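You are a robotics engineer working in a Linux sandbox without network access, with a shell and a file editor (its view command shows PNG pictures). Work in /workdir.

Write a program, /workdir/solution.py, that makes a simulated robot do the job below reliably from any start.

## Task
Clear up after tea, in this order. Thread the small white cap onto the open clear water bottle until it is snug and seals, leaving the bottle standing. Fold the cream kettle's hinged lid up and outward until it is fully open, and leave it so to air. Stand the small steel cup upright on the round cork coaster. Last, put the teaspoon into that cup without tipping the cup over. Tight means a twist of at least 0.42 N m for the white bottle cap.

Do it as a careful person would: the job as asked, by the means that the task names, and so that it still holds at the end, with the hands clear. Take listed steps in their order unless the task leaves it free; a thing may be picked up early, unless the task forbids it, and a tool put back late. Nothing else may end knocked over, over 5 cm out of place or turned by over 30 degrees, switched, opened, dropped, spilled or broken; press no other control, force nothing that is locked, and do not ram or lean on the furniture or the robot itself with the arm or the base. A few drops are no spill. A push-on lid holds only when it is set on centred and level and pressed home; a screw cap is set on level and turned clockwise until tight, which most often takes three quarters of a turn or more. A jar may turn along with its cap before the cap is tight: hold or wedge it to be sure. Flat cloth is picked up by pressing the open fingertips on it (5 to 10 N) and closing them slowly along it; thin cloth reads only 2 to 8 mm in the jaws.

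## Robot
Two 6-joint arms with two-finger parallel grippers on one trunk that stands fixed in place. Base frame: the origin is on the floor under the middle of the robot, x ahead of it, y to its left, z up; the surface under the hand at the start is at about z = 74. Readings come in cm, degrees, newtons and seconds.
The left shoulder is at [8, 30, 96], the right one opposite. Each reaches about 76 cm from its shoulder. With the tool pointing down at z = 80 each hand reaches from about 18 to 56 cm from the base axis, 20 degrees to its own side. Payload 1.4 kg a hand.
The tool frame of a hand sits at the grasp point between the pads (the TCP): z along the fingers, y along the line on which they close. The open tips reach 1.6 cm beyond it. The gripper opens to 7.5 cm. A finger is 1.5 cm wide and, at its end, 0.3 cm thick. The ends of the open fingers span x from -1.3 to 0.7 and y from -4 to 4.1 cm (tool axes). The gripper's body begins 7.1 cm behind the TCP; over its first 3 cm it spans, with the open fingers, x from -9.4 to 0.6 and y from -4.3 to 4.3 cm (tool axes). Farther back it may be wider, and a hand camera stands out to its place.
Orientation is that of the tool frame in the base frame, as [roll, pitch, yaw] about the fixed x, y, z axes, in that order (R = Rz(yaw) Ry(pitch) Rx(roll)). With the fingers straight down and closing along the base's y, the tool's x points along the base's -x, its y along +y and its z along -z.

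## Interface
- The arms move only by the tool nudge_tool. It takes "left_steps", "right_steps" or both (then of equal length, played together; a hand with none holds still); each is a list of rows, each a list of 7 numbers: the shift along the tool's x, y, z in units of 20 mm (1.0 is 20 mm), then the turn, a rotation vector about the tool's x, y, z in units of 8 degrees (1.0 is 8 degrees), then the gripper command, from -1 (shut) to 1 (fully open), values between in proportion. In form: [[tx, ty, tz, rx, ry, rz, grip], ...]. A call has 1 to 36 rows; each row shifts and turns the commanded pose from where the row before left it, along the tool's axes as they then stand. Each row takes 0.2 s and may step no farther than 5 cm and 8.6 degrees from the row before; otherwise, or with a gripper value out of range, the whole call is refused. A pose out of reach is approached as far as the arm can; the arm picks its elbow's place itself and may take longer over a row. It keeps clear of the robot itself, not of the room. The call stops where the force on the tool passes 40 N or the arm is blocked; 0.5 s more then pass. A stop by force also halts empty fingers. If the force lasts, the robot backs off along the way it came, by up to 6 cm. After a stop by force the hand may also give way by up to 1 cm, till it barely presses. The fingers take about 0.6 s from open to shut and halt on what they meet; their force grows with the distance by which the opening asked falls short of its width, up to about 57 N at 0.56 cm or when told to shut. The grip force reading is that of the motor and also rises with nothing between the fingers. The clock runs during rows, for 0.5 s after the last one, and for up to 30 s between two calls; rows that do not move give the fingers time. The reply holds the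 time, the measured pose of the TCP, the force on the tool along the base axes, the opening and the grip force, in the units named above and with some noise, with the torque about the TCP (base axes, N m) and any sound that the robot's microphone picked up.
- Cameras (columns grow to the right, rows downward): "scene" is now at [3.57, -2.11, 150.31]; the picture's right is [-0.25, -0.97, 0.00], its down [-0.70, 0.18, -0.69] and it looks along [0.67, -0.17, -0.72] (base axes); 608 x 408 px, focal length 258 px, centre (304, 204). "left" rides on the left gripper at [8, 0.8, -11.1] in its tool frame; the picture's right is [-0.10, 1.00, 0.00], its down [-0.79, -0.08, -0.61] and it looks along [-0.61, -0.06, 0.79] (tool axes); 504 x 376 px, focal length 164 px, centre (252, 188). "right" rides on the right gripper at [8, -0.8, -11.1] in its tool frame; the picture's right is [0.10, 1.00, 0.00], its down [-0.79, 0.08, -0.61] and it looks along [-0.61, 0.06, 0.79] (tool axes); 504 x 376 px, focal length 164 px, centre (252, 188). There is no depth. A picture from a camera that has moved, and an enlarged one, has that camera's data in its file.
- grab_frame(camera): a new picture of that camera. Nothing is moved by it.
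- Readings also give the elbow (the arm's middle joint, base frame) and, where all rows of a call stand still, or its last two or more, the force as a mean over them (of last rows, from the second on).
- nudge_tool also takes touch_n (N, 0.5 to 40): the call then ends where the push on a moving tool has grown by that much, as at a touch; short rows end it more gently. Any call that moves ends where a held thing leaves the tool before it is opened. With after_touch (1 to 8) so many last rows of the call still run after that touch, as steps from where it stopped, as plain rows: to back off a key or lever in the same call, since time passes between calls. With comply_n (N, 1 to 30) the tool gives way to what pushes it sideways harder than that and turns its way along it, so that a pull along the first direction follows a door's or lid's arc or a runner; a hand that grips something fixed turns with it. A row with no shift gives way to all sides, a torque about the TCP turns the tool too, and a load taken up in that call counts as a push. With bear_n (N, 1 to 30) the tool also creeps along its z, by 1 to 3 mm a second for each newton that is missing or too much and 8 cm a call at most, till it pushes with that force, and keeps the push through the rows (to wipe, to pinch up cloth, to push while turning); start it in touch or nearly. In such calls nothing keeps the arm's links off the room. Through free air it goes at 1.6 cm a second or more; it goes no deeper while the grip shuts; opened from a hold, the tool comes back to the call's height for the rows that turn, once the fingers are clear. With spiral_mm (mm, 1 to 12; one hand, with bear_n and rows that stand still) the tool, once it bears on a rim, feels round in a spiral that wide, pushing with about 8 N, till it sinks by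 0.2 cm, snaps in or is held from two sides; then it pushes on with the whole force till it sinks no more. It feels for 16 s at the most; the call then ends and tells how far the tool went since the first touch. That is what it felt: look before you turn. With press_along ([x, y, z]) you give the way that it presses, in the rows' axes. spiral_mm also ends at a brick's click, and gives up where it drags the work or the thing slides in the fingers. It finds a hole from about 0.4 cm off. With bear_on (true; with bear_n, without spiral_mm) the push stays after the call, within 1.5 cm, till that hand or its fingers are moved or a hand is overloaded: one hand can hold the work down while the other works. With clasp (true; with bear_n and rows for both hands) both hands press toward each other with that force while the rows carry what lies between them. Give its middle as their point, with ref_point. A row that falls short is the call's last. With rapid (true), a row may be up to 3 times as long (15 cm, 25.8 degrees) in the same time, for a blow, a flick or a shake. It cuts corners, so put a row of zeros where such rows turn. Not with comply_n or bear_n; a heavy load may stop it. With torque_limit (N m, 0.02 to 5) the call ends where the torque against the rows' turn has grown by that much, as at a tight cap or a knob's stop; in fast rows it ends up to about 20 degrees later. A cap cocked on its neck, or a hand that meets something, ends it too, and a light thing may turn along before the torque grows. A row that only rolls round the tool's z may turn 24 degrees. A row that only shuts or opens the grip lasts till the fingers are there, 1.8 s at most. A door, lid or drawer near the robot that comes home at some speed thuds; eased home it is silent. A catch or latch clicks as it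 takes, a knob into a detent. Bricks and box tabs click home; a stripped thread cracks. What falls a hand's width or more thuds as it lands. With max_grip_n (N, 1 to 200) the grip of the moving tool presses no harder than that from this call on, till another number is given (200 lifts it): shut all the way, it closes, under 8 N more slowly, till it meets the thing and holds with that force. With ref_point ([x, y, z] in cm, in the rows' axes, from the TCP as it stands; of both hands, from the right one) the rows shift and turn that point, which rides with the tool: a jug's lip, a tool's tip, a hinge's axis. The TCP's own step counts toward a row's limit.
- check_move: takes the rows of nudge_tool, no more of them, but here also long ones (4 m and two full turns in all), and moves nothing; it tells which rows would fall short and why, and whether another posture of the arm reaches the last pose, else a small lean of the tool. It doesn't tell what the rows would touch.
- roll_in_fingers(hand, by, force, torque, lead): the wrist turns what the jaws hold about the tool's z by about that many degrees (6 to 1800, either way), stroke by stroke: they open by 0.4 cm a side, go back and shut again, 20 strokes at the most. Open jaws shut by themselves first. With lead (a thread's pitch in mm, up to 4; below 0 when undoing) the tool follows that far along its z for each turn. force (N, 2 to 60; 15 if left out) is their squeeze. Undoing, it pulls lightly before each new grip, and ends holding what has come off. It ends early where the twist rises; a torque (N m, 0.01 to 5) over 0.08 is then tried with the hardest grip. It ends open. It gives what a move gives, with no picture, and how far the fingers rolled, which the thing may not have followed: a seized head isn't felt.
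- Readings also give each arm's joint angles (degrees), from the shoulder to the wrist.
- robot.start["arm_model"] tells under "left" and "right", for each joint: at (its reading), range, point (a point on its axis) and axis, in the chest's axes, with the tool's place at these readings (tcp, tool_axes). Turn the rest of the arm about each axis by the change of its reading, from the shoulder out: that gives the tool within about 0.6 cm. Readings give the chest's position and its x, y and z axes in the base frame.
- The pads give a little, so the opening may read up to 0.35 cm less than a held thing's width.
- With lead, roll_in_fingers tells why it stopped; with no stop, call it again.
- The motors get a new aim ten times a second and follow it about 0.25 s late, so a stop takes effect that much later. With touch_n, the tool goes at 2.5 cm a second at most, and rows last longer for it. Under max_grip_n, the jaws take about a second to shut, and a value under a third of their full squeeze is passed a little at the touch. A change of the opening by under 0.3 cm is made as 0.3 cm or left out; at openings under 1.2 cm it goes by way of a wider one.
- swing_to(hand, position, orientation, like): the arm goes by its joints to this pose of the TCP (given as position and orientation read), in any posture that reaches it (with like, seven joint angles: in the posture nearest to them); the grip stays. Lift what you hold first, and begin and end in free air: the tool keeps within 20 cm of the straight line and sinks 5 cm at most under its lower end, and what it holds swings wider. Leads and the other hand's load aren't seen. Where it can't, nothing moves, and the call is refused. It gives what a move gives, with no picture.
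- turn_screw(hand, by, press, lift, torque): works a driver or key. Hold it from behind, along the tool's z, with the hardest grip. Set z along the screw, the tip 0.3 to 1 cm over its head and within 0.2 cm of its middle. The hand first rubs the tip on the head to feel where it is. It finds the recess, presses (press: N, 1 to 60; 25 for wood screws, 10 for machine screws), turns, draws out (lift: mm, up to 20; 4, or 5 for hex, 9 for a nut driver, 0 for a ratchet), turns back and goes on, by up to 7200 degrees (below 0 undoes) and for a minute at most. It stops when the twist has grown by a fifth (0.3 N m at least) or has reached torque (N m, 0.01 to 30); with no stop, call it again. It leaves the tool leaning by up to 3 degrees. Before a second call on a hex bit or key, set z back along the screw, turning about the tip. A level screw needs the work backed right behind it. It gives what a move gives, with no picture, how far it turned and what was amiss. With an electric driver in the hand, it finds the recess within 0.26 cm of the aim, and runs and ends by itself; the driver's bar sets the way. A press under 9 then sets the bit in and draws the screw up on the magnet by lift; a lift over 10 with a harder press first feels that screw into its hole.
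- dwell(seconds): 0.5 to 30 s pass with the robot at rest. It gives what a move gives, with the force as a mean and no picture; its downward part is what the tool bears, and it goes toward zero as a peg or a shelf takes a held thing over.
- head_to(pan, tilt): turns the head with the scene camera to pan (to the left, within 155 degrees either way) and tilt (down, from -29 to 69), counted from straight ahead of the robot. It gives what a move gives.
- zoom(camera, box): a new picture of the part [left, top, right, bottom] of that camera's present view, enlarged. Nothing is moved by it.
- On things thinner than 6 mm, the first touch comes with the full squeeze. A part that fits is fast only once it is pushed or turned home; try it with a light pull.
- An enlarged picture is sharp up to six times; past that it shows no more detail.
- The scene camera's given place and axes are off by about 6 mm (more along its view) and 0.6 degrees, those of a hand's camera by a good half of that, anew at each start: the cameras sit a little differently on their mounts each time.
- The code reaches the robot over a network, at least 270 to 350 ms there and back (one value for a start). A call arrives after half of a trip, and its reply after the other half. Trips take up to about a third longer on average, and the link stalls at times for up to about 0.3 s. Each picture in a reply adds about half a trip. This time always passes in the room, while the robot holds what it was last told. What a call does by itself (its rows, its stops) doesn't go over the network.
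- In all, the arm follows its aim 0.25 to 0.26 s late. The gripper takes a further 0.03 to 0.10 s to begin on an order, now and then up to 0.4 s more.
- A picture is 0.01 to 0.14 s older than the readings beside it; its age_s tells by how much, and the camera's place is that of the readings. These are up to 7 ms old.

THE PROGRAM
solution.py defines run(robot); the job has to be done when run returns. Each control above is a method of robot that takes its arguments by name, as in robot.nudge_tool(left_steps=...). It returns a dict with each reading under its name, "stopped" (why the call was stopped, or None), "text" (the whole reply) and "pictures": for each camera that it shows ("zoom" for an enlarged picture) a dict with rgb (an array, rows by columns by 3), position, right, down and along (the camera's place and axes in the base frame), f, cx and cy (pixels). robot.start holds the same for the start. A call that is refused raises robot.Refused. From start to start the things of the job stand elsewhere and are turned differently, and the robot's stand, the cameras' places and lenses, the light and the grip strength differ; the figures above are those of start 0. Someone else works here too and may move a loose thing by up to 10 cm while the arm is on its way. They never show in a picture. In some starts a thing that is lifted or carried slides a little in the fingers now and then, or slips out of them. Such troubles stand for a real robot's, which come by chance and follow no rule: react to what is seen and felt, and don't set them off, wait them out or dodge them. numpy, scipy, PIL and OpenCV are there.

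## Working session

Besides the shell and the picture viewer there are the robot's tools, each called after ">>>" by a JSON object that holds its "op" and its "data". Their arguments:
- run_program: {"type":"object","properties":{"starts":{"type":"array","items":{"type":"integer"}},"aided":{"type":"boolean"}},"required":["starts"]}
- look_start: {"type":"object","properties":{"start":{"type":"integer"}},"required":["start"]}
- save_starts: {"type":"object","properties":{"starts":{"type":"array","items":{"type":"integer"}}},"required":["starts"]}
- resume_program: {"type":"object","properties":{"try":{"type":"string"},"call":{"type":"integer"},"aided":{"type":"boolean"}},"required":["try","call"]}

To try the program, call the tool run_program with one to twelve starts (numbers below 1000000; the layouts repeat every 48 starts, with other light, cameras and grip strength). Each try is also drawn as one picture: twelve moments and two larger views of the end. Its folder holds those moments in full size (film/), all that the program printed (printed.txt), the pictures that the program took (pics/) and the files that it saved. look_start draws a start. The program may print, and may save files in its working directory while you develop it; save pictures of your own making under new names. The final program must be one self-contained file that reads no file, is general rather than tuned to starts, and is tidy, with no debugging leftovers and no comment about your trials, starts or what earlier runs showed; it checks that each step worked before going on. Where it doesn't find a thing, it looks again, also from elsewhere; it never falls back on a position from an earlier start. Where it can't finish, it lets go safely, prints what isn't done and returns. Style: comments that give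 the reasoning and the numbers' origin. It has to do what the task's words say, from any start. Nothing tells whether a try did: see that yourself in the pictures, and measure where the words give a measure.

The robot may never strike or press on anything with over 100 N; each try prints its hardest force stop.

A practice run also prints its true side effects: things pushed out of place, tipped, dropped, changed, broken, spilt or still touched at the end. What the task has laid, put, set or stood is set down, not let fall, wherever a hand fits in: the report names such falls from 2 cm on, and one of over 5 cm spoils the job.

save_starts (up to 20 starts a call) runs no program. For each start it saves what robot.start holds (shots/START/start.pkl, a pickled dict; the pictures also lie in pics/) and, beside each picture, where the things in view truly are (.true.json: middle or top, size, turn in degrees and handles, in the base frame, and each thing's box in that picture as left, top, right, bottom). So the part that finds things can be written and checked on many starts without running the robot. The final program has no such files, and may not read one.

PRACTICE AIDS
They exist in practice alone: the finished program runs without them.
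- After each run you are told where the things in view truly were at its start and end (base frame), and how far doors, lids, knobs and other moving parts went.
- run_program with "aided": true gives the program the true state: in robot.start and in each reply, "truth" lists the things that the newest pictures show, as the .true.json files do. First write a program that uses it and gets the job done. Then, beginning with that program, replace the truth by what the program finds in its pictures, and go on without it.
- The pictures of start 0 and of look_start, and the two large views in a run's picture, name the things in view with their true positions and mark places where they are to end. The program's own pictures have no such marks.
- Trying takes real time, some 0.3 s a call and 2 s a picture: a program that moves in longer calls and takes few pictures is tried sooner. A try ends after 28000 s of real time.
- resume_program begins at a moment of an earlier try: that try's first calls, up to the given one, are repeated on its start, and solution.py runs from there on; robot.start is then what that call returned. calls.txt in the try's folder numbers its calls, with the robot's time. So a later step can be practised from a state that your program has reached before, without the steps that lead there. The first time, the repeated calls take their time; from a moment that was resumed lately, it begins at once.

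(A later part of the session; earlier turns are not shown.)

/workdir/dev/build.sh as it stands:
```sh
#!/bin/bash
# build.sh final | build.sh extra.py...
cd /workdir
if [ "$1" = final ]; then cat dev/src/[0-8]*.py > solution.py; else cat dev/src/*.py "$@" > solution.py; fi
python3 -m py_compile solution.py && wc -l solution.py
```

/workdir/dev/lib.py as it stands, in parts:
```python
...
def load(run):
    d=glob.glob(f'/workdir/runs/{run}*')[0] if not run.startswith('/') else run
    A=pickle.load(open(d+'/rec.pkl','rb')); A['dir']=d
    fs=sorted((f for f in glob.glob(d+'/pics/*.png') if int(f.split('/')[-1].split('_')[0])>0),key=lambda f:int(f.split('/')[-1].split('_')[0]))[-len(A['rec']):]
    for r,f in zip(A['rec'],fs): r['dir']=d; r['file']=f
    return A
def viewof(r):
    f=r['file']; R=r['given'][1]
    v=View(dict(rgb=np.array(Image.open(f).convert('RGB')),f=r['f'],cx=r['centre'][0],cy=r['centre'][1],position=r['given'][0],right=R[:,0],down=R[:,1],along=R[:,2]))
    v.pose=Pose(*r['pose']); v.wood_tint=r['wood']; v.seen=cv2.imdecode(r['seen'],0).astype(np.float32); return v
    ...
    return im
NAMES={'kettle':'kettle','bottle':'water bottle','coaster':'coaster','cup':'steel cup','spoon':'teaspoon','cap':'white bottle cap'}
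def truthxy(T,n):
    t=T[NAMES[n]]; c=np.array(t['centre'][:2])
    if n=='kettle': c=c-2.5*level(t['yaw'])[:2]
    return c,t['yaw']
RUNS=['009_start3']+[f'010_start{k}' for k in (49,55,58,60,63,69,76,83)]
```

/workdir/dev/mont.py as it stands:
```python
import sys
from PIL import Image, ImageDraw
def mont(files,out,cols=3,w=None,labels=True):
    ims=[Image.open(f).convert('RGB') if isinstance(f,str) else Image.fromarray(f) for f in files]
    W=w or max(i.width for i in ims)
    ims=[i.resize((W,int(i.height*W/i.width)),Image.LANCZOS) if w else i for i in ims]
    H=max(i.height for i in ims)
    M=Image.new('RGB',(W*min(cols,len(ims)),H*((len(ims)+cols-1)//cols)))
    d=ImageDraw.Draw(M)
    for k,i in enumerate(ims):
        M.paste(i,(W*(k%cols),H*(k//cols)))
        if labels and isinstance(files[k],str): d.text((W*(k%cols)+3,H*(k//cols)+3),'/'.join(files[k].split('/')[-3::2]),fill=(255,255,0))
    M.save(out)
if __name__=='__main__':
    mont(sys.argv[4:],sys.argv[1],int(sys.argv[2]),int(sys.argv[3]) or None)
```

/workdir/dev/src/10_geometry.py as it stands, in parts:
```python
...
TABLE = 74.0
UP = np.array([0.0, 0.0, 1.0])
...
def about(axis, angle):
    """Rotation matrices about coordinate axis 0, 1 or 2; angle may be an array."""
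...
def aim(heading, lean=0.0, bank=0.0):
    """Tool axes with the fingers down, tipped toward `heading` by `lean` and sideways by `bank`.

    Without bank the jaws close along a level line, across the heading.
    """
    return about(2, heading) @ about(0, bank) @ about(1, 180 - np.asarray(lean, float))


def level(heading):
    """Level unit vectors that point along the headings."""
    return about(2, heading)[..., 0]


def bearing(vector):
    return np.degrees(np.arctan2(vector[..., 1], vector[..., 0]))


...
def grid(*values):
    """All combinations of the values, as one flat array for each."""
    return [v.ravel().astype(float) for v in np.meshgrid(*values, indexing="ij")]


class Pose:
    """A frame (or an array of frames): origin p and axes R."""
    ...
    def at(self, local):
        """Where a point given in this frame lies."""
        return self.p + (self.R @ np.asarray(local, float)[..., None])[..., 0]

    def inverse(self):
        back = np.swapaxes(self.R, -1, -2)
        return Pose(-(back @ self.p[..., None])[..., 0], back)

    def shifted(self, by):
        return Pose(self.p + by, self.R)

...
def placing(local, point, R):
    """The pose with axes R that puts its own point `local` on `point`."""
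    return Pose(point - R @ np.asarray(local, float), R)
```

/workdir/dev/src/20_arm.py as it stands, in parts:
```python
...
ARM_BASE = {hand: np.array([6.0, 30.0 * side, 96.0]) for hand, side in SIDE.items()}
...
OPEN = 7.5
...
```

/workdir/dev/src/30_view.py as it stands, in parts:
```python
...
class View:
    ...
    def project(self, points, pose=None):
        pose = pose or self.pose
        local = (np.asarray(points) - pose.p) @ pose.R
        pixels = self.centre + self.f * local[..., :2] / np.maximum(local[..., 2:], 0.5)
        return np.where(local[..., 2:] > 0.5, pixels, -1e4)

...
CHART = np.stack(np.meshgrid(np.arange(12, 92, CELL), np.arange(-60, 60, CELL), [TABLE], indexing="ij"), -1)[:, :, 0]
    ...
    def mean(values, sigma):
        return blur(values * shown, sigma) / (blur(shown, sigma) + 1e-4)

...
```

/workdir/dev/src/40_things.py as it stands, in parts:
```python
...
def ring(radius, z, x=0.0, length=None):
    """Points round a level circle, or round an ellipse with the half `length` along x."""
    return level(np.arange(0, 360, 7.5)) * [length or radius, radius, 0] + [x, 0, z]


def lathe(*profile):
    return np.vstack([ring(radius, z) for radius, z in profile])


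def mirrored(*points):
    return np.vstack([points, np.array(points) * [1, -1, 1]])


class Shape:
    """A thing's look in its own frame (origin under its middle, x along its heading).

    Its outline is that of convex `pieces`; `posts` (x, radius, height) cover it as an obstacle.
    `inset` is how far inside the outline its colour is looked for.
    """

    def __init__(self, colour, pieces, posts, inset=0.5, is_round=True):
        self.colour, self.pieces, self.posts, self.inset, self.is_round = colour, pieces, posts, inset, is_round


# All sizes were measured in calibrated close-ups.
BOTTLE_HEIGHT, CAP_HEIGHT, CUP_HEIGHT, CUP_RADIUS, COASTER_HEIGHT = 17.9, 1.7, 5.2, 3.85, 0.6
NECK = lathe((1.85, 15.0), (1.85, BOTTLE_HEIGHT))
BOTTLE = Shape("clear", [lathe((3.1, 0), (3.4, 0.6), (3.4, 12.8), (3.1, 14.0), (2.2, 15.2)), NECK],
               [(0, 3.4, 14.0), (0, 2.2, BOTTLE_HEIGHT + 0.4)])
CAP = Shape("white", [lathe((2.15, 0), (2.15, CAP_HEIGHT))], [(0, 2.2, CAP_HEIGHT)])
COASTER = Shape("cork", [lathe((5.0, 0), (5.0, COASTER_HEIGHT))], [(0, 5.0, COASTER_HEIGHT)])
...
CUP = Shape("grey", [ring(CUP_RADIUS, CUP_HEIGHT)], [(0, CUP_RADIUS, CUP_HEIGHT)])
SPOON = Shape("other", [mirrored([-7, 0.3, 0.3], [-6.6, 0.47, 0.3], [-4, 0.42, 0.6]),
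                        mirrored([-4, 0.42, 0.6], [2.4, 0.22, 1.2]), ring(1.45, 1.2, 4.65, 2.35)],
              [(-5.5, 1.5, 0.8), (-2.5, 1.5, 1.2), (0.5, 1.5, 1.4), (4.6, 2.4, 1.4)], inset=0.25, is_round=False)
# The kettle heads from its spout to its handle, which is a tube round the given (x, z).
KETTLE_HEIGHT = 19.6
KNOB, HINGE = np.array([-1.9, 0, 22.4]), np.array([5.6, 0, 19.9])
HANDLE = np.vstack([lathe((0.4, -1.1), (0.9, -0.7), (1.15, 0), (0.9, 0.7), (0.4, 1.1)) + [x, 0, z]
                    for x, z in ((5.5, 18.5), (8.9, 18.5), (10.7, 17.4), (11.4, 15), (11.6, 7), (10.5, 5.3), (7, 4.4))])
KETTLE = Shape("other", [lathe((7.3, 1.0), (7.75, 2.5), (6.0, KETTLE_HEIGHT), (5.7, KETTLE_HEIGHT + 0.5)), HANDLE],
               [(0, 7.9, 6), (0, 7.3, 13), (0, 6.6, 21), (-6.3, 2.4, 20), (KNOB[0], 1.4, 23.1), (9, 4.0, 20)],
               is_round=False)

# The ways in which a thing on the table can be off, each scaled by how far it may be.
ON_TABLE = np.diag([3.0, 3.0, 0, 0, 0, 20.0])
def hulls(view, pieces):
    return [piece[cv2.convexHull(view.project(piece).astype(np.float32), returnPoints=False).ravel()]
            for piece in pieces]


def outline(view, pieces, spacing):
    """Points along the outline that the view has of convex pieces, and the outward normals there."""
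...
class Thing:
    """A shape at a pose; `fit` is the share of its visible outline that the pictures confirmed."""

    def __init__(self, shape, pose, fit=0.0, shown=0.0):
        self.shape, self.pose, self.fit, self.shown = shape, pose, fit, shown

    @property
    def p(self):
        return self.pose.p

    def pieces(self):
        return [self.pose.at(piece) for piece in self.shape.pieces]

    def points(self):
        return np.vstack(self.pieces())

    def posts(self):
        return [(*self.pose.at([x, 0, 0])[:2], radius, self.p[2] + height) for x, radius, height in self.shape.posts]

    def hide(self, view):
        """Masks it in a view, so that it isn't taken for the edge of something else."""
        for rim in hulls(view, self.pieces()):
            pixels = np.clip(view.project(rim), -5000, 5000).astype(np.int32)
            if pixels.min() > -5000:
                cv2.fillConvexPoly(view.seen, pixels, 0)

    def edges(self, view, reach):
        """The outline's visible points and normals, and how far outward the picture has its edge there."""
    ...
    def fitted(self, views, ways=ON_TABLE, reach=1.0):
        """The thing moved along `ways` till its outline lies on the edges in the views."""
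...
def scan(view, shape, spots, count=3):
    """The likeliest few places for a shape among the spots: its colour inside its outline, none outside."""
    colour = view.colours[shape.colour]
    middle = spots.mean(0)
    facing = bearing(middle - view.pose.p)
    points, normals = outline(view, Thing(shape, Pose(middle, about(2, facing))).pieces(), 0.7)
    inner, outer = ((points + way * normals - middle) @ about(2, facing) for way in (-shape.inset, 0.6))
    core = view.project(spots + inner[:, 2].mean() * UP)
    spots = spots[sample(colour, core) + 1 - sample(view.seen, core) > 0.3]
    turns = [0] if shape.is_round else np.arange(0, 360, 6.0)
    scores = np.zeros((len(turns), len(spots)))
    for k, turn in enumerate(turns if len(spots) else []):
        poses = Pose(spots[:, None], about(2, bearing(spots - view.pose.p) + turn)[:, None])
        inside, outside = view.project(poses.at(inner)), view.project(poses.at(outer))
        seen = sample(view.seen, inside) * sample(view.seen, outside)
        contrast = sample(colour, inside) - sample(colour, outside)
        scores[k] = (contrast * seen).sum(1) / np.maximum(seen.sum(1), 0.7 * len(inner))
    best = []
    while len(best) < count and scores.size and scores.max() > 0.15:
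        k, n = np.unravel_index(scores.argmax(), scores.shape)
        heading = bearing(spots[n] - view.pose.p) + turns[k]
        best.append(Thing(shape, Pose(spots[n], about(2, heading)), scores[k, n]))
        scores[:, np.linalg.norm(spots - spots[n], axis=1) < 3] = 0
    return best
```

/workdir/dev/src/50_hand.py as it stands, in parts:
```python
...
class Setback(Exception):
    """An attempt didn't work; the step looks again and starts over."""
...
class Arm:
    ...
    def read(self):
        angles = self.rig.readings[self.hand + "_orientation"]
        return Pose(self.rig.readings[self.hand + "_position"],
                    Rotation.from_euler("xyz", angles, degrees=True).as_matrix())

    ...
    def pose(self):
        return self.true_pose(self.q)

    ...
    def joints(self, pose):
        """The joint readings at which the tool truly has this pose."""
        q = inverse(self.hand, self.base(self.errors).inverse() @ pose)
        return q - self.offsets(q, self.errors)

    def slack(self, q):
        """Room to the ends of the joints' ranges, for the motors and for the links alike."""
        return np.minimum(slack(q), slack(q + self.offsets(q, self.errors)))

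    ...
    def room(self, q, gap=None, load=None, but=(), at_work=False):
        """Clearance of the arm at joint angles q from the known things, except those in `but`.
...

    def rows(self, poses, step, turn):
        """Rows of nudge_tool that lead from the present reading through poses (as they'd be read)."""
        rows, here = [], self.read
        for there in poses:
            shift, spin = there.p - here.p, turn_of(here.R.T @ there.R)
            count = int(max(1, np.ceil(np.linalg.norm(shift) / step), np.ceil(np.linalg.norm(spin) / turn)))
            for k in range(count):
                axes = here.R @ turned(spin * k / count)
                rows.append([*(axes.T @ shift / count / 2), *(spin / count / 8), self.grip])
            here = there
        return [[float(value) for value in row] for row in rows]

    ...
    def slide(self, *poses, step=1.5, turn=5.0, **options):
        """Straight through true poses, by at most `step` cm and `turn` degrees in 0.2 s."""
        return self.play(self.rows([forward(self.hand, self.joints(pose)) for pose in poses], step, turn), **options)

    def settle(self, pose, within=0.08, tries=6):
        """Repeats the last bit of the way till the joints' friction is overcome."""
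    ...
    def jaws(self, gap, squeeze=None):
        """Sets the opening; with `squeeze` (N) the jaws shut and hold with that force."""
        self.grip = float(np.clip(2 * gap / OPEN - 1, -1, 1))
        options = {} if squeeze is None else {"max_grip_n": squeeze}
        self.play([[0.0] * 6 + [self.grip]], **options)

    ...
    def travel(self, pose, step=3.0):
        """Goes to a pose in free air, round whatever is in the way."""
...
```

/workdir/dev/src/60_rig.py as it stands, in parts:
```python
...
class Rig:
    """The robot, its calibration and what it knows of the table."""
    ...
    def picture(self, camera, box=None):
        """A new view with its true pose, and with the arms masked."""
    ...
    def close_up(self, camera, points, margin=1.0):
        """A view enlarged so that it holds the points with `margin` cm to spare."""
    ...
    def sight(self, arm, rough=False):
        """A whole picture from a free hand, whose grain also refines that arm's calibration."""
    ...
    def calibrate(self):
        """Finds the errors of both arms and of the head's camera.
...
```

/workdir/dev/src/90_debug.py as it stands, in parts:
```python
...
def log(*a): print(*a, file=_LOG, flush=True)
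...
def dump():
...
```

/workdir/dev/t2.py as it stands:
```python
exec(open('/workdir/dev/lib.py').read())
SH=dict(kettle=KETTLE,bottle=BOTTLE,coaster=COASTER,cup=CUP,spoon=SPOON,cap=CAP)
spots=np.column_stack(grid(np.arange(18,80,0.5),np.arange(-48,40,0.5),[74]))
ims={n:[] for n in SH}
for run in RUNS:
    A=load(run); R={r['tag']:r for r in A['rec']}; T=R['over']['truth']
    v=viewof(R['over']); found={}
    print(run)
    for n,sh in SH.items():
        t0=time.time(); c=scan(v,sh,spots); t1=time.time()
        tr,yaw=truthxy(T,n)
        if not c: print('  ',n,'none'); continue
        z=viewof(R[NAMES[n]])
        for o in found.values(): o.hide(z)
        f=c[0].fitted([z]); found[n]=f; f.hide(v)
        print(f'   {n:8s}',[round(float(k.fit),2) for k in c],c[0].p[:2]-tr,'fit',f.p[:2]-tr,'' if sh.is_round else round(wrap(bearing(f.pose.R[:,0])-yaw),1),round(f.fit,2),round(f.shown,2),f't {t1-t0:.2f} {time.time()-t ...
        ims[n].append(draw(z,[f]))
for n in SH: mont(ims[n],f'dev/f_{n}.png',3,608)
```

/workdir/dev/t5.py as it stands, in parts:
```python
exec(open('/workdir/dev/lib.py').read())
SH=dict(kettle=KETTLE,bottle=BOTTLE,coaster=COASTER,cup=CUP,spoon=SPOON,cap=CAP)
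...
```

View /workdir/dev/f_kettle.png

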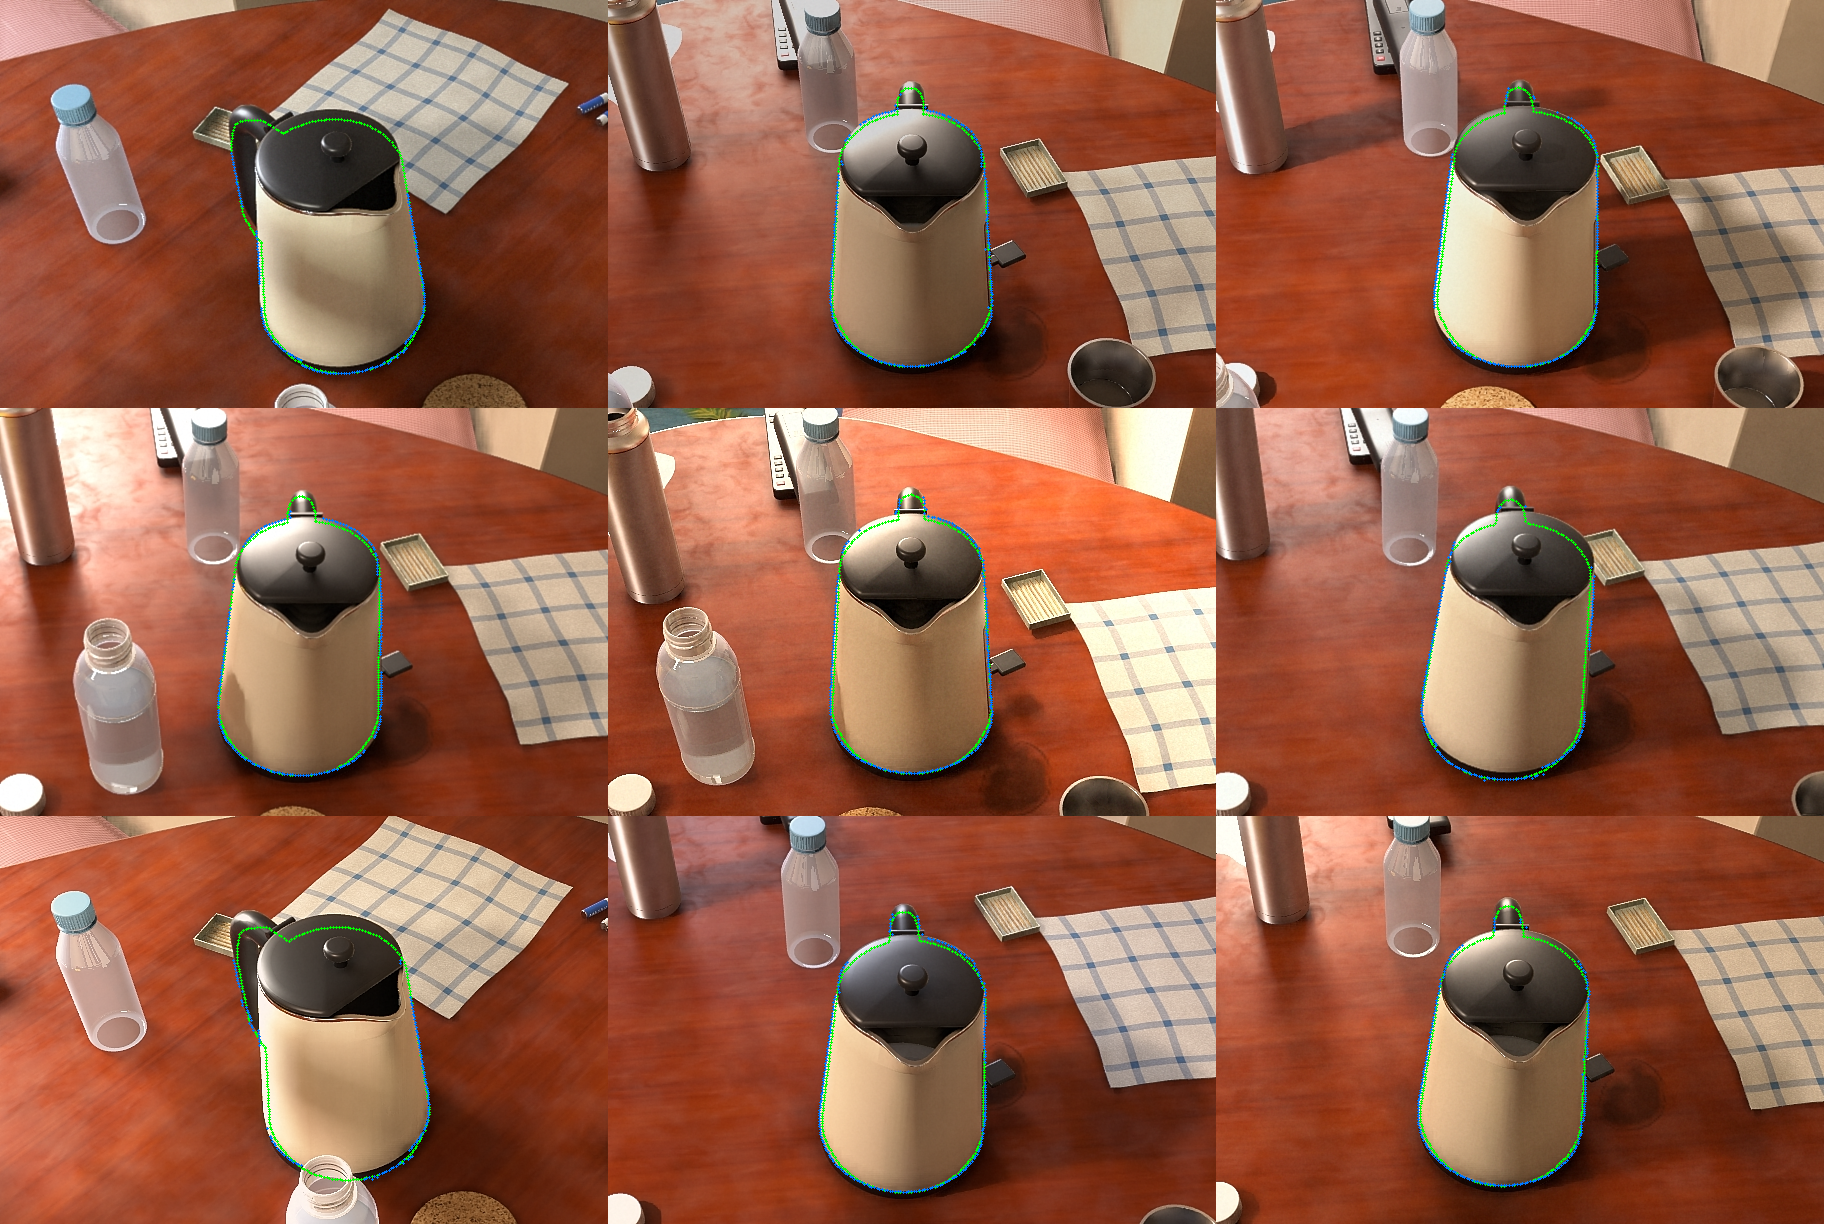

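```bash
cd /workdir && cat > dev/t6.py <<'E'
exec(open('/workdir/dev/lib.py').read())
D=[]
for run in RUNS:
    A=load(run); R={r['tag']:r for r in A['rec']}; T=R['over']['truth']; sh=[]
    for n,s in dict(bottle=BOTTLE,coaster=COASTER,cap=CAP,cup=CUP).items():
        tr,yaw=truthxy(T,n); f=Thing(s,Pose(np.r_[tr+[0.3,0],74],np.eye(3))).fitted([viewof(R[NAMES[n]])]); sh.append(np.r_[tr,f.p[:2]-tr])
        if n=='bottle': B=f
    sh=np.array(sh); k,yaw=truthxy(T,'kettle')
    # similarity fit
    c=sh[:,:2].mean(0); M=np.vstack([[[1,0,x,-y],[0,1,y,x]] for x,y in sh[:,:2]-c]); a=np.linalg.lstsq(M,sh[:,2:].ravel(),rcond=None)[0]
    x,y=k-c; k=k+np.array([[1,0,x,-y],[0,1,y,x]])@a
    v=viewof(R['kettle']); B.hide(v)
    D.append((v,Pose(np.r_[k,74],about(2,yaw+np.degrees(a[3]))),viewof(R['water bottle']),B.pose))
def kettle(p):
    H=np.vstack([lathe((0.35*p[7], -0.95*p[7]), (0.78*p[7], -0.6*p[7]), (p[7], 0), (0.78*p[7], 0.6*p[7]), (0.35*p[7], 0.95*p[7])) + [x+p[5], 0, z+p[6]] for x, z in ((5.5, 18.5), (8.9, 18.5), (10.7, 17.4), (11.4, 15), (11.6, 7), (10.5, 5.3), (7, 4.4))])
    return Shape('other',[lathe((p[0],p[8]),(p[1],3.0),(p[2],19.6),(p[3],20.2))+[p[4],0,0],H],[],is_round=False)
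def bottle(p):
    return Shape('clear',[lathe((p[0],0),(p[1],0.8),(p[2],12.8),(p[3],14.0),(p[4],15.2)),lathe((p[5],15.2),(p[5],17.0),(p[6],17.9))],[])
def opt(make,p,iv,ip,prior):
    p0=p.copy()
    for reach in (0.8,0.6,0.5,0.4,0.3,0.3):
        E=[]
        for d in D:
            pts,n,o,_=Thing(make(p),d[ip]).edges(d[iv],reach); E.append((pts+n*o[:,None])[o<9])
        def res(q):
            s=make(q); out=[]
            for d,e in zip(D,E):
                v=d[iv]; best=np.full(len(e),99.)
                for rim in hulls(v,Thing(s,d[ip]).pieces()):
                    w=np.cross(np.roll(rim,-1,0)-rim,rim-v.pose.p); w/=np.linalg.norm(w,axis=1,keepdims=True)
                    best=np.minimum(best,((e-v.pose.p)@w.T).max(1))
                out.append(best)
            return np.r_[np.concatenate(out),(q-p0)*prior]
        p=least_squares(res,p,loss='cauchy',f_scale=0.12,diff_step=1e-3,max_nfev=6).x; print(p,np.median(np.abs(res(p))))
    return p
opt(kettle,np.array([7.4,7.8,6.1,5.8,0.01,0.3,0.2,1.15,1.5]),0,1,0.3)
opt(bottle,np.array([3.1,3.45,3.5,3.2,2.3,2.0,1.9]),2,3,0.3)
E
python3 dev/t6.py
```

```text
[ 7.92  7.98  6.04  6.06 -0.53  0.3   0.1   1.13  1.42] 0.07202175944740533
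[ 8.    7.97  6.05  5.98 -0.64  0.32 -0.03  1.17  1.65] 0.04551166416407215
[ 8.    7.96  6.05  5.98 -0.64  0.37 -0.03  1.16  1.66] 0.04345157819361732
[ 8.    7.96  6.05  5.99 -0.65  0.34 -0.03  1.17  1.67] 0.04038644260258573
[ 8.01  7.96  6.05  5.99 -0.65  0.32 -0.04  1.19  1.66] 0.04234671096263031
[ 8.    7.96  6.05  5.99 -0.65  0.32 -0.01  1.18  1.66] 0.043527206738551656
[3.16 3.47 3.53 3.24 2.64 2.02 1.96] 0.028575014307561604
[3.16 3.47 3.53 3.23 2.64 2.02 1.96] 0.02761640386137082
[3.15 3.47 3.53 3.23 2.64 2.01 1.95] 0.02809286223169732
[3.15 3.47 3.53 3.24 2.64 2.01 1.95] 0.02764831353978755
[3.15 3.47 3.53 3.24 2.64 2.01 1.95] 0.02645781212119047
[3.15 3.47 3.53 3.24 2.64 2.01 1.95] 0.026473804147573565
```

```bash
cd /workdir && python3 - <<'E'
p='/workdir/dev/src/40_things.py'; s=open(p).read()
a=s.index("# The kettle heads"); b=s.index("# The ways in which")
s=s[:a]+'''# The kettle heads from its spout to its handle, which is a tube round the given (x, z).
KNOB, HINGE = np.array([-1.25, 0, 22.3]), np.array([6.25, 0, 19.9])
HANDLE = np.vstack([lathe((0.4, -1.1), (0.9, -0.7), (1.18, 0), (0.9, 0.7), (0.4, 1.1)) + [x, 0, z]
                    for x, z in ((6.5, 18.5), (9.9, 18.5), (11.7, 17.4), (12.4, 15), (12.6, 7), (11.5, 5.3), (8, 4.4))])
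KETTLE = Shape("other", [lathe((8.0, 1.65), (7.95, 3.0), (6.0, 20.2)), HANDLE],
               [(0, 8.0, 6), (0, 7.5, 13), (0, 6.7, 21), (-6.3, 2.4, 20), (KNOB[0], 1.4, 23.1), (10, 4.0, 20)],
               is_round=False)

'''+s[b:]
s=s.replace("NECK = lathe((1.85, 15.0), (1.85, BOTTLE_HEIGHT))","NECK = lathe((2.0, 15.2), (1.95, BOTTLE_HEIGHT))")
s=s.replace("lathe((3.1, 0), (3.4, 0.6), (3.4, 12.8), (3.1, 14.0), (2.2, 15.2))","lathe((3.15, 0), (3.47, 0.8), (3.52, 12.8), (3.24, 14.0), (2.64, 15.2))")
s=s.replace("[(0, 3.4, 14.0), (0, 2.2,","[(0, 3.45, 14.5), (0, 2.2,").replace("5.2, 3.85,","5.2, 3.9,")
s=s.replace("lathe((2.15, 0), (2.15, CAP_HEIGHT))","lathe((2.18, 0), (2.18, CAP_HEIGHT))")
open(p,'w').write(s)
E
sed -i 's/c-2.5\*level/c-3.15*level/' dev/lib.py; python3 dev/t2.py | grep -v -E "coaster|spoon" | cut -c1-120
cat > dev/t7.py <<'E'
exec(open('/workdir/dev/lib.py').read())
ims=[]
for run in RUNS[:6]:
    A=load(run)
    for r in A['rec']:
        if r['tag']=='tips':
            v=viewof(r); p,R,gap,q=r['arms'][r['cam']]; T=Pose(p,R); im=np.uint8(255*(v.rgb/255.)**0.6).copy()
            for s in (1,-1):
                P=[[0.5,s*gap/2,-1],[0.5,s*gap/2,1.6],[-1.0,s*gap/2,1.6],[-1.0,s*gap/2,0]]
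                cv2.polylines(im,[np.int32(v.project(T.at(P)))],False,(0,255,0),1)
            ims.append(im[90:290])
mont(ims,'dev/v.png',3,608)
E
python3 dev/t7.py
```

```text
009_start3
   kettle   [0.62, 0.39, 0.38] [-0.77  0.63] fit [-1.05  0.31] -29.3 0.54 1.0 t 8.55 0.03
   bottle   [1.0, 0.52, 0.44] [-0.3  0.4] fit [-0.53  0.31]  1.0 1.0 t 0.03 0.03
   cup      [0.94, 0.47, 0.42] [-0.5  0.4] fit [-0.19  0.08]  1.0 1.0 t 0.04 0.03
   cap      [0.92, 0.18] [-0.3  0.8] fit [-0.59  0.36]  1.0 1.0 t 0.01 0.03
010_start49
   kettle   [0.68, 0.35, 0.33] [0.55 0.  ] fit [ 0.63 -0.  ] -0.6 0.72 1.0 t 7.54 0.03
   bottle   [0.92, 0.35, 0.27] [ 0.5 -0.1] fit [0.44 0.1 ]  0.92 1.0 t 0.05 0.03
   cup      [0.86, 0.6, 0.45] [0.3 0. ] fit [ 0.64 -0.14]  0.92 1.0 t 0.04 0.02
   cap      [0.64, 0.27, 0.26] [1.  0.5] fit [0.49 0.13]  1.0 0.59 t 0.02 0.03
010_start55
   kettle   [0.86, 0.42, 0.34] [ 0.85 -0.5 ] fit [ 0.68 -0.44] -0.5 0.94 1.0 t 7.19 0.03
   bottle   [0.96, 0.4, 0.38] [1.1 0. ] fit [0.61 0.01]  0.91 1.0 t 0.04 0.03
   cup      [0.67, 0.41, 0.34] [ 0.2 -1. ] fit [ 0.28 -0.57]  0.79 1.0 t 0.03 0.03
   cap      [0.43, 0.2, 0.15] [1.3 0. ] fit [ 0.8  -0.13]  1.0 0.37 t 0.01 0.03
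010_start58
   kettle   [0.69, 0.35, 0.29] [0.35 0.  ] fit [ 0.54 -0.44] -1.0 0.81 1.0 t 8.41 0.02
   bottle   [0.99, 0.45, 0.38] [ 0.3 -0.4] fit [ 0.6  -0.33]  1.0 1.0 t 0.05 0.03
   cup      [0.93, 0.57, 0.41] [ 0.4 -0.2] fit [ 0.4  -0.42]  1.0 1.0 t 0.04 0.03
   cap      [0.81, 0.28, 0.23] [1.3 0. ] fit [ 0.58 -0.3 ]  1.0 1.0 t 0.01 0.03
010_start60
   kettle   [0.75, 0.38, 0.33] [0.65 0.  ] fit [0.82 0.07] -0.3 0.9 1.0 t 6.74 0.03
   bottle   [0.99, 0.43, 0.36] [0.6 0.2] fit [0.78 0.29]  1.0 1.0 t 0.05 0.03
   cup      [0.84, 0.57, 0.43] [1.1 0. ] fit [ 0.76 -0.15]  1.0 1.0 t 0.03 0.03
   cap      [0.62, 0.42, 0.37] [1.1 0.5] fit [0.6 0.3]  1.0 1.0 t 0.02 0.03
010_start63
   kettle   [0.82, 0.39, 0.32] [0.95 0.  ] fit [ 0.79 -0.27] -0.5 0.78 1.0 t 8.49 0.03
   bottle   [0.91, 0.31, 0.3] [0.3 0.2] fit [0.44 0.07]  0.94 1.0 t 0.04 0.03
   cup      [0.91, 0.43, 0.4] [ 0.4 -0.4] fit [ 0.65 -0.74]  1.0 1.0 t 0.04 0.03
   cap      [0.73, 0.18] [0.9 0.5] fit [0.66 0.01]  1.0 0.79 t 0.01 0.03
010_start69
   kettle   [0.53, 0.38, 0.38] [0.13 0.23] fit [0.59 0.28] -21.1 0.58 1.0 t 8.48 0.03
   bottle   [1.0, 0.63, 0.56] [0.4 0.2] fit [0.3  0.18]  0.93 0.87 t 0.03 0.03
   cup      [0.88, 0.46, 0.42] [0.8 0.1] fit [ 0.79 -0.36]  0.99 1.0 t 0.04 0.03
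   cap      [0.79] [0.6 0.9] fit [0.14 0.47]  1.0 1.0 t 0.01 0.03
010_start76
   kettle   [0.94, 0.43, 0.39] [-0.35  0.  ] fit [-0.37  0.1 ] 0.1 0.95 1.0 t 7.46 0.03
   bottle   [0.99, 0.35, 0.29] [-0.4  0.4] fit [-0.73  0.11]  0.97 1.0 t 0.05 0.03
   cup      [0.92, 0.48, 0.41] [-0.3 -0.6] fit [-0.33 -0.25]  1.0 1.0 t 0.04 0.03
   cap      [0.75, 0.2, 0.17] [-0.4  0.5] fit [-0.65  0.25]  1.0 1.0 t 0.02 0.03
010_start83
   kettle   [0.9, 0.42, 0.36] [0.55 0.4 ] fit [0.35 0.3 ] -0.5 0.9 1.0 t 7.84 0.03
   bottle   [0.98, 0.32, 0.3] [0.1 0.5] fit [-0.01  0.36]  1.0 1.0 t 0.05 0.03
   cup      [0.95, 0.48, 0.46] [-0.1  0.3] fit [0.22 0.04]  1.0 1.0 t 0.03 0.03
   cap      [0.88, 0.61, 0.23] [0.5 0.9] fit [0.14 0.57]  1.0 1.0 t 0.02 0.03
```

View /workdir/dev/v.png

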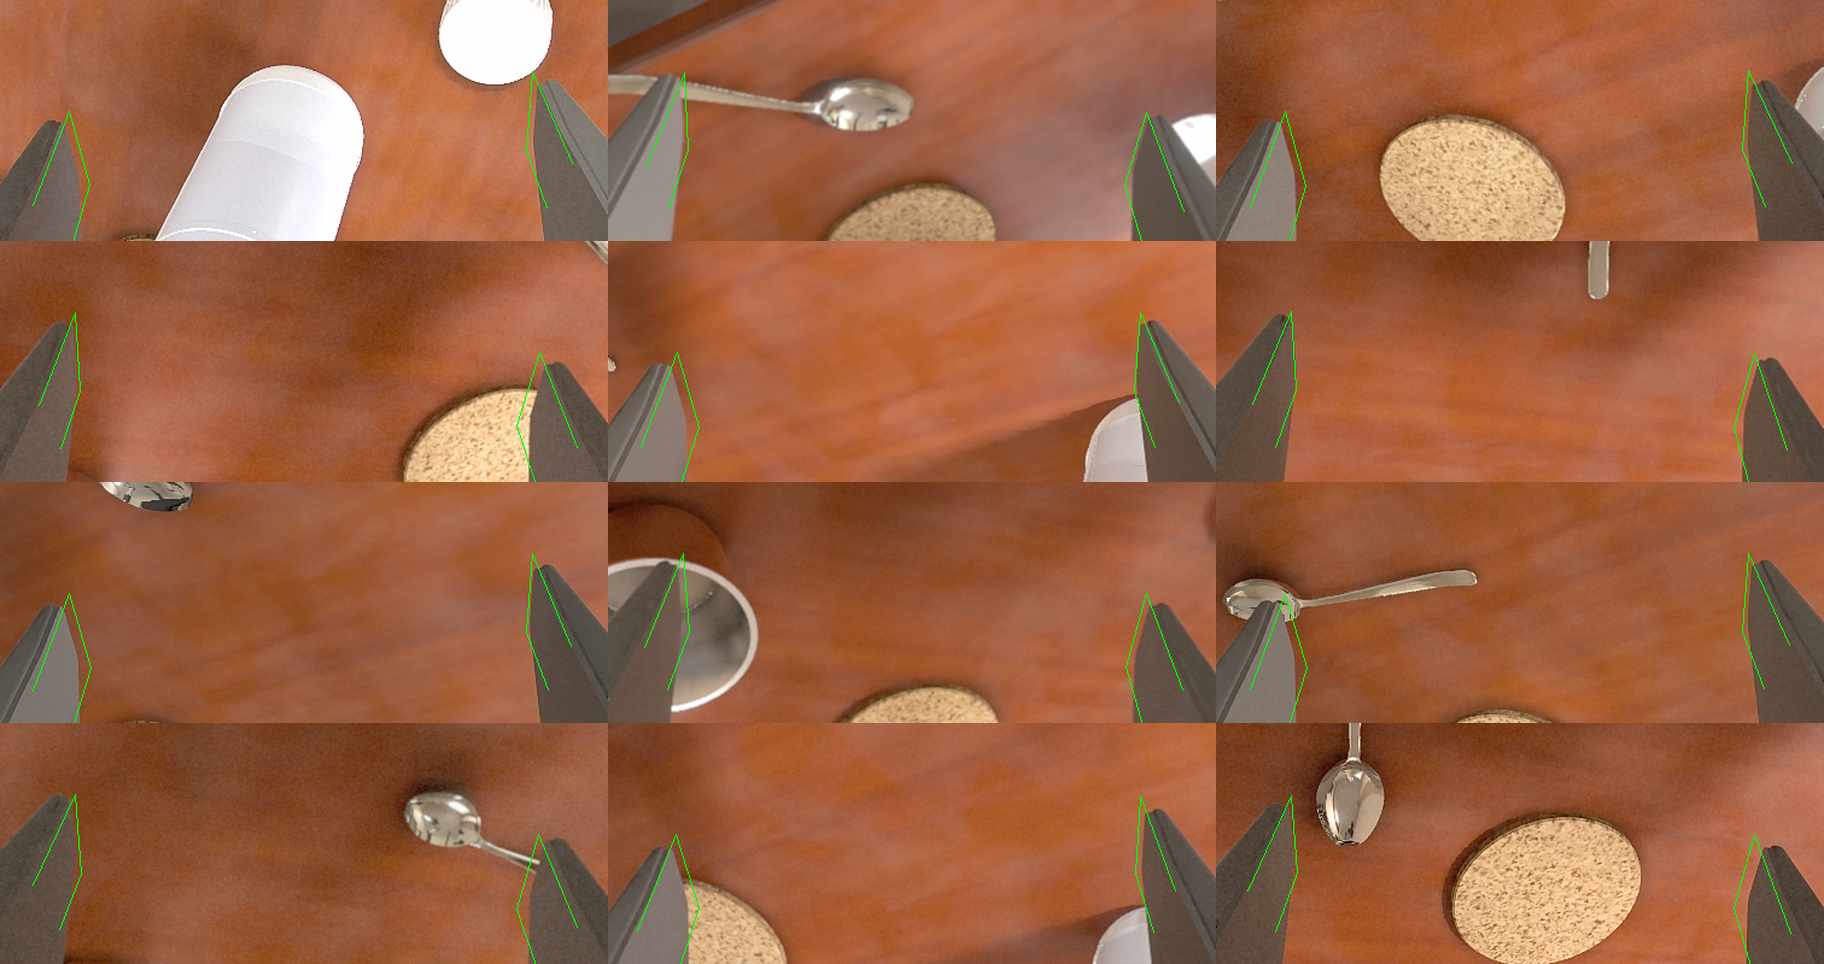

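```bash
cd /workdir && python3 - <<'E'
p='/workdir/dev/src/40_things.py'; s=open(p).read()
s=s.replace('''    `inset` is how far inside the outline its colour is looked for.
    """

    def __init__(self, colour, pieces, posts, inset=0.5, is_round=True):
        self.colour, self.pieces, self.posts, self.inset, self.is_round = colour, pieces, posts, inset, is_round
''','''    It is searched for by the `colour` that lies `inset` inside the outline of its `mark`.
    """

    def __init__(self, colour, pieces, posts, mark=None, inset=0.5, is_round=True):
        self.colour, self.pieces, self.posts = colour, pieces, posts
        self.mark, self.inset, self.is_round = mark or pieces, inset, is_round
''')
s=s.replace('KETTLE = Shape("other",','KETTLE = Shape("lid",').replace('''(10, 4.0, 20)],
               is_round=False)''','''(10, 4.0, 20)],
               mark=[ring(6.0, 20.0), mirrored([-8.2, 0.5, 19.6], [-4.5, 3.9, 19.6]), HANDLE[HANDLE[:, 2] > 16]],
               is_round=False)''')
s=s.replace('''        for rim in hulls(view, self.pieces()):
            pixels = np.clip(view.project(rim), -5000, 5000).astype(np.int32)
            if pixels.min() > -5000:
                cv2.fillConvexPoly(view.seen, pixels, 0)
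''','''        for x, y, radius, top in self.posts():
            pixels = view.project(lathe((radius, self.p[2]), (radius, top)) + [x, y, 0])
            if np.abs(pixels).max() < 9000:
                cv2.fillConvexPoly(view.seen, cv2.convexHull(pixels.astype(np.int32)), 0)
''')
s=s.replace("outline(view, Thing(shape, Pose(middle, about(2, facing))).pieces(), 0.7)","outline(view, [Pose(middle, about(2, facing)).at(piece) for piece in shape.mark], 0.8)")
s=s.replace('''# The ways in which''','''SHAPES = {"kettle": KETTLE, "bottle": BOTTLE, "coaster": COASTER, "cup": CUP, "spoon": SPOON, "cap": CAP}

# The ways in which''')
s=s.replace('''    def pieces(self):''','''    @property
    def is_there(self):
        return self.fit > 0.6 and self.shown > 0.25

    def pieces(self):''')
open(p,'w').write(s)

p='/workdir/dev/src/50_hand.py'; s=open(p).read()
s=s.replace('''    def rows(self, poses, step, turn):''','''    def margin(self, poses, **how):
        """How safe true poses are, in cm of room; 3 degrees left in a joint count as 1 cm."""
        q = self.joints(poses)
        return np.minimum(self.room(q, **how), self.slack(q) / 3)

    def rows(self, poses, step, turn):''')
open(p,'w').write(s)
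E
cat > dev/src/65_find.py <<'E'

    def look(self, name, camera="scene", guess=None, ways=ON_TABLE):
        """Fits a thing anew in a close-up of the place where it was, or where it is guessed to be."""
        thing = guess or self.things[name]
        view = self.close_up(camera, thing.points(), 2.0)
        away = np.linalg.norm((thing.p - view.pose.p)[:2])
        for other_name, other in self.things.items():
            if other_name not in (name, "coaster") and np.linalg.norm((other.p - view.pose.p)[:2]) < away + 3:
                other.hide(view)
        return thing.fitted([view], ways)

    def search(self, name, camera="scene"):
        """Searches all of the table that a camera shows; a thing that is found is noted."""
        if camera == "scene":
            view = self.close_up(camera, [[18, -40, TABLE], [18, 40, TABLE], [80, 0, TABLE + 23]])
        else:
            view = self.sight(self.arms[camera])
        for other_name, other in self.things.items():
            if other_name != name:
                other.hide(view)
        spots = CHART[::2, ::2].reshape(-1, 3)
        spots = spots[(np.hypot(spots[:, 0], spots[:, 1]) < 82) & (np.abs(spots[:, 1]) < 50)]
        for guess in scan(view, SHAPES[name], spots):
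            thing = self.look(name, camera, guess)
            if guess.fit > 0.3 and thing.is_there:
                self.things[name] = thing
                return thing
        return None

    def locate(self, name):
        """Where a thing is now: where it was, else anywhere that the head or then a hand sees it."""
        if name in self.things:
            thing = self.look(name)
            if thing.is_there:
                self.things[name] = thing
                return thing
        thing = self.search(name)
        if thing is None:
            raise Setback(f"the {name} isn't to be seen")
        return thing
E
cat > dev/src/70_bottle.py <<'E'


# ---------------------------------------------------------------------------- step 1: the cap

PAD = np.array([-0.3, 0.0, 0.5])  # the middle of the pads, in tool axes
TIP = np.array([-0.3, 0.0, 1.1])  # the middle of their last centimetre


def best_of(margin, cost, what, least=0.3):
    """The candidate with the best trade of margin (up to 2 cm) against cost."""
    score = np.where(margin > least, np.minimum(margin, 2.0) - cost, -np.inf)
    if not np.isfinite(score.max()):
        raise Setback(f"no safe way to {what}")
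    return score.argmax()


def pinch(point, heading, lean):
    """The pose whose fingers straddle `point` and reach down to its height, no lower."""
    angle = np.radians(lean)
    above = 0.5 * np.cos(angle) + 0.8 * np.abs(np.sin(angle))  # from TIP to the ends' lowest corner
    return placing(TIP, point + np.asarray(above)[..., None] * UP, aim(heading, lean))


def hold_bottle(rig):
    """Takes the bottle by its body where it stands, so that it can't turn with the cap.

    The hand lies nearly level: steeper, its body would meet the bottle. Its camera then hangs
    below it, which keeps the grip high, just under the bottle's shoulder.
    """
    arm = rig.arms["right"]
    bottle = rig.locate("bottle")
    heading, lean, height = grid(range(-10, 130, 5), (78, 84), (9.7, 10.5, 11.3))
    grips = placing(PAD, bottle.p + height[:, None] * UP, aim(heading, lean))
    margin = np.minimum.reduce([arm.margin(grips, gap=OPEN, but=["bottle"]),
                                arm.margin(grips.shifted(-4 * level(heading)), gap=OPEN, but=["bottle"]),
                                arm.margin(grips.shifted(-7 * level(heading)), gap=OPEN)])
    facing = bearing(bottle.p - ARM_BASE["left"])
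    k = best_of(margin, 0.02 * np.abs(heading - facing - 100) + 0.2 * (height - 9.7), "hold the bottle")
    log("hold", heading[k], lean[k], height[k], margin[k])
    arm.jaws(OPEN)
    arm.travel(grips[k].shifted(-7 * level(heading[k])))
    arm.settle(grips[k].shifted(-7 * level(heading[k])))
    rig.picture("right")
    now = rig.locate("bottle")
    log("bottle", bottle.p, now.p, now.fit, now.shown)
    grip = grips[k].shifted(now.p - bottle.p)
    arm.reach(grip.shifted(-3.5 * level(heading[k])))
    rig.picture("right")
    arm.reach(grip, step=0.5, touch_n=8)
    rig.picture("right")
    arm.jaws(0, squeeze=18)
    now = rig.look("bottle")
    log("held", now.p, now.fit, now.shown, arm.gap)
    rig.things["bottle"] = now


def plan_strokes(rig, lean):
    """The widest clockwise sweep (first heading, last heading) of the left hand round the bottle's neck."""
    headings = np.arange(120, -150, -5.0)
    poses = pinch(rig.things["bottle"].p + (BOTTLE_HEIGHT - 1.2) * UP, headings, np.full(len(headings), lean))
    arm = rig.arms["left"]
    free = np.minimum(*(arm.margin(poses.shifted(up * UP), gap=6.0, but=["bottle", "cap"]) for up in (0, 3))) > 1.0
    runs = np.flatnonzero(np.diff(np.r_[0, free, 0])).reshape(-1, 2)
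    if not len(runs):
        return 0.0, 0.0
    first, end = runs[np.diff(runs).argmax()]
    return headings[first], headings[end - 1]


def take_cap(rig):
    arm = rig.arms["left"]
    cap = rig.locate("cap")
    leans = np.arange(0, 56, 5.0)
    sweeps = np.array([plan_strokes(rig, lean) for lean in leans])
    log("sweeps", sweeps.tolist())
    heading, lean = grid(range(-120, 121, 10), leans)
    sweep = np.resize(sweeps[:, 0] - sweeps[:, 1], len(lean))
    grips = pinch(cap.p + 0.25 * UP, heading, lean)
    margin = np.minimum(*(arm.margin(grips.shifted(up * UP), gap=6.5, but=["cap"], at_work=True) for up in (0, 6)))
    k = best_of(margin * (sweep >= 35), 0.01 * lean + 60 / np.clip(sweep, 1, 120) + 0.002 * np.abs(heading), "take the cap")
    log("cap", heading[k], lean[k], margin[k], sweep[k])
    arm.jaws(6.5)
    arm.travel(grips[k].shifted(6 * UP))
    rig.sight(arm)
    now = rig.look("cap", "left")
    log("cap seen", cap.p, now.p, now.fit, now.shown)
    grip = grips[k].shifted(now.p - cap.p)
    arm.reach(grip.shifted(2.2 * UP))
    now = rig.look("cap", "left")
    log("cap seen", now.p, now.fit, now.shown)
    grip = grips[k].shifted(now.p - cap.p)
    arm.reach(grip, step=0.5, touch_n=6)
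    arm.jaws(0, squeeze=20)
    held = arm.pose.inverse() @ now.pose
    arm.slide(arm.pose.shifted(4 * UP))
    del rig.things["cap"]
    return held, lean[k]
E
cat > dev/e5.py <<'E'
def run(robot):
    rig=Rig(robot)
    try:
        rig.calibrate()
        for n in SHAPES: t=rig.locate(n); log(n,t.p,round(t.fit,2),round(t.shown,2))
        hold_bottle(rig)
        held,lean=take_cap(rig)
        arm=rig.arms['left']; b=rig.things['bottle']
        first,last=plan_strokes(rig,lean); log('sweep',first,last,'held',held.p)
        over=placing(held.p,b.p+(BOTTLE_HEIGHT+1.0)*UP,aim(first,lean))
        arm.load=np.array([[*held.at([0,0,0.8]),2.3]])
        arm.travel(over.shifted(2.5*UP)); arm.reach(over)
        _STATE['tag']='over'
        pts=Thing(BOTTLE,b.pose).points(); pts=pts[pts[:,2]>88]
        rig.close_up('left',np.vstack([pts,pts+3*UP]),1); rig.close_up('scene',pts,4); rig.picture('right')
        log('STATE',rig.arms['left'].errors.tolist(),rig.arms['right'].errors.tolist())
        arm.slide(over.shifted(-3*UP),step=0.2,touch_n=4); log('cap z',(arm.pose@held).p-b.p)
        rig.close_up('left',np.vstack([pts,pts+3*UP]),1); rig.close_up('scene',pts,4)
        for k in range(5):
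            c=(arm.pose@held).p
            h=bearing(-arm.pose.R[:,0]) if lean<45 else bearing(arm.pose.R[:,2])
            why=arm.slide(*[placing(held.p,c-0.1*UP,aim(a,lean)) for a in np.arange(h-4,last,-4)],torque_limit=0.55)
            log('stroke',k,why,bearing(-arm.pose.R[:,0]),(arm.pose@held).p-b.p)
            rig.close_up('left',np.vstack([pts,pts+3*UP]),1)
            arm.jaws(6.0)
            if why: break
            c=np.r_[b.p[:2],c[2]]
            arm.slide(*[placing(held.p,c,aim(a,lean)) for a in np.arange(last,first+1,5)],turn=7); arm.settle(placing(held.p,c,aim(first,lean)))
            arm.jaws(0,squeeze=30)
        arm.jaws(6.5); arm.load=None; arm.slide(arm.pose.shifted(5*UP)); r=rig.arms['right']; r.jaws(OPEN); r.slide(r.pose.shifted(-7*r.pose.R[:,2]))
        rig.close_up('scene',pts,4)
    finally: dump()
E
dev/build.sh dev/e5.py
```

```text
1062 solution.py
```

>>> {"op": "run_program", "data": {"starts": [0]}}

```text
start 0: the program ran to its end; ended at 222 s after 146 calls; force stops 0; side effects: none; picture: runs/011_start0/film.png
truly, at the start (base frame, cm): water bottle middle [45.2, 2.3, 82.9], turned 82.0 degrees; kettle lid middle [65.2, -9.9, 93.9], turned to -0.0 degrees (shut 0.0, open 82.0); steel cup middle [46.9, -33.3, 76.6], turned 36.0 degrees; coaster middle [47.6, -8.7, 74.3], turned 169.0 degrees; teaspoon middle [36.5, -13.0, 74.7], turned 81.0 degrees; white bottle cap middle [54.9, 16.0, 74.8], turned -180.0 degrees; wipe pack lid middle [69.5, 36.5, 79.0], turned to -0.0 degrees (shut 0.0, open 150.0); wet wipe pack middle [69.5, 36.5, 76.6], turned 112.0 degrees; battery middle [55.5, -56.0, 74.5], turned 90.0 degrees; battery middle [58.0, -56.0, 74.5], turned -100.0 degrees; kettle switch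 middle [70.4, -19.7, 76.2], turned to -0.0 degrees (shut 0.0, open 14.0); kettle middle [68.0, -10.0, 83.8], turned 0.0 degrees; drying cloth middle [72.9, -42.2, 74.1], its own corners [[83.5, -26.3, 74.2], [57.9, -31.3, 74.5], [62.7, -57.2, 74.1], [88.2, -52.1, 74.3]], 100% lying open; used battery box middle [53.0, -65.5, 76.2], turned -180.0 degrees
truly, at the end (base frame, cm): water bottle middle [45.2, 2.3, 82.9], turned 82.0 degrees; kettle lid middle [65.2, -9.9, 93.9], turned to -0.0 degrees (shut 0.0, open 82.0); steel cup middle [46.9, -33.3, 76.6], turned 36.0 degrees; coaster middle [47.6, -8.7, 74.3], turned 169.0 degrees; teaspoon middle [36.5, -13.0, 74.7], turned 81.0 degrees; white bottle cap middle [44.9, 2.1, 91.9], turned 82.0 degrees; kettle middle [68.0, -10.0, 83.8], turned 0.0 degrees; kettle switch middle [70.4, -19.7, 76.2], turned to -0.0 degrees (shut 0.0, open 14.0)
truly, parts that move: kettle lid turns from 0 (shut) to 82 (open) degrees: -0 at the start, -0 to -0 on the way, -0 at the end; wipe pack lid turns from 0 (shut) to 150 (open) degrees: -0 at the start, -0 to -0 on the way, -0 at the end; kettle switch turns from 0 (shut) to 14 (open) degrees: -0 at the start, -0 to -0 on the way, -0 at the end
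```

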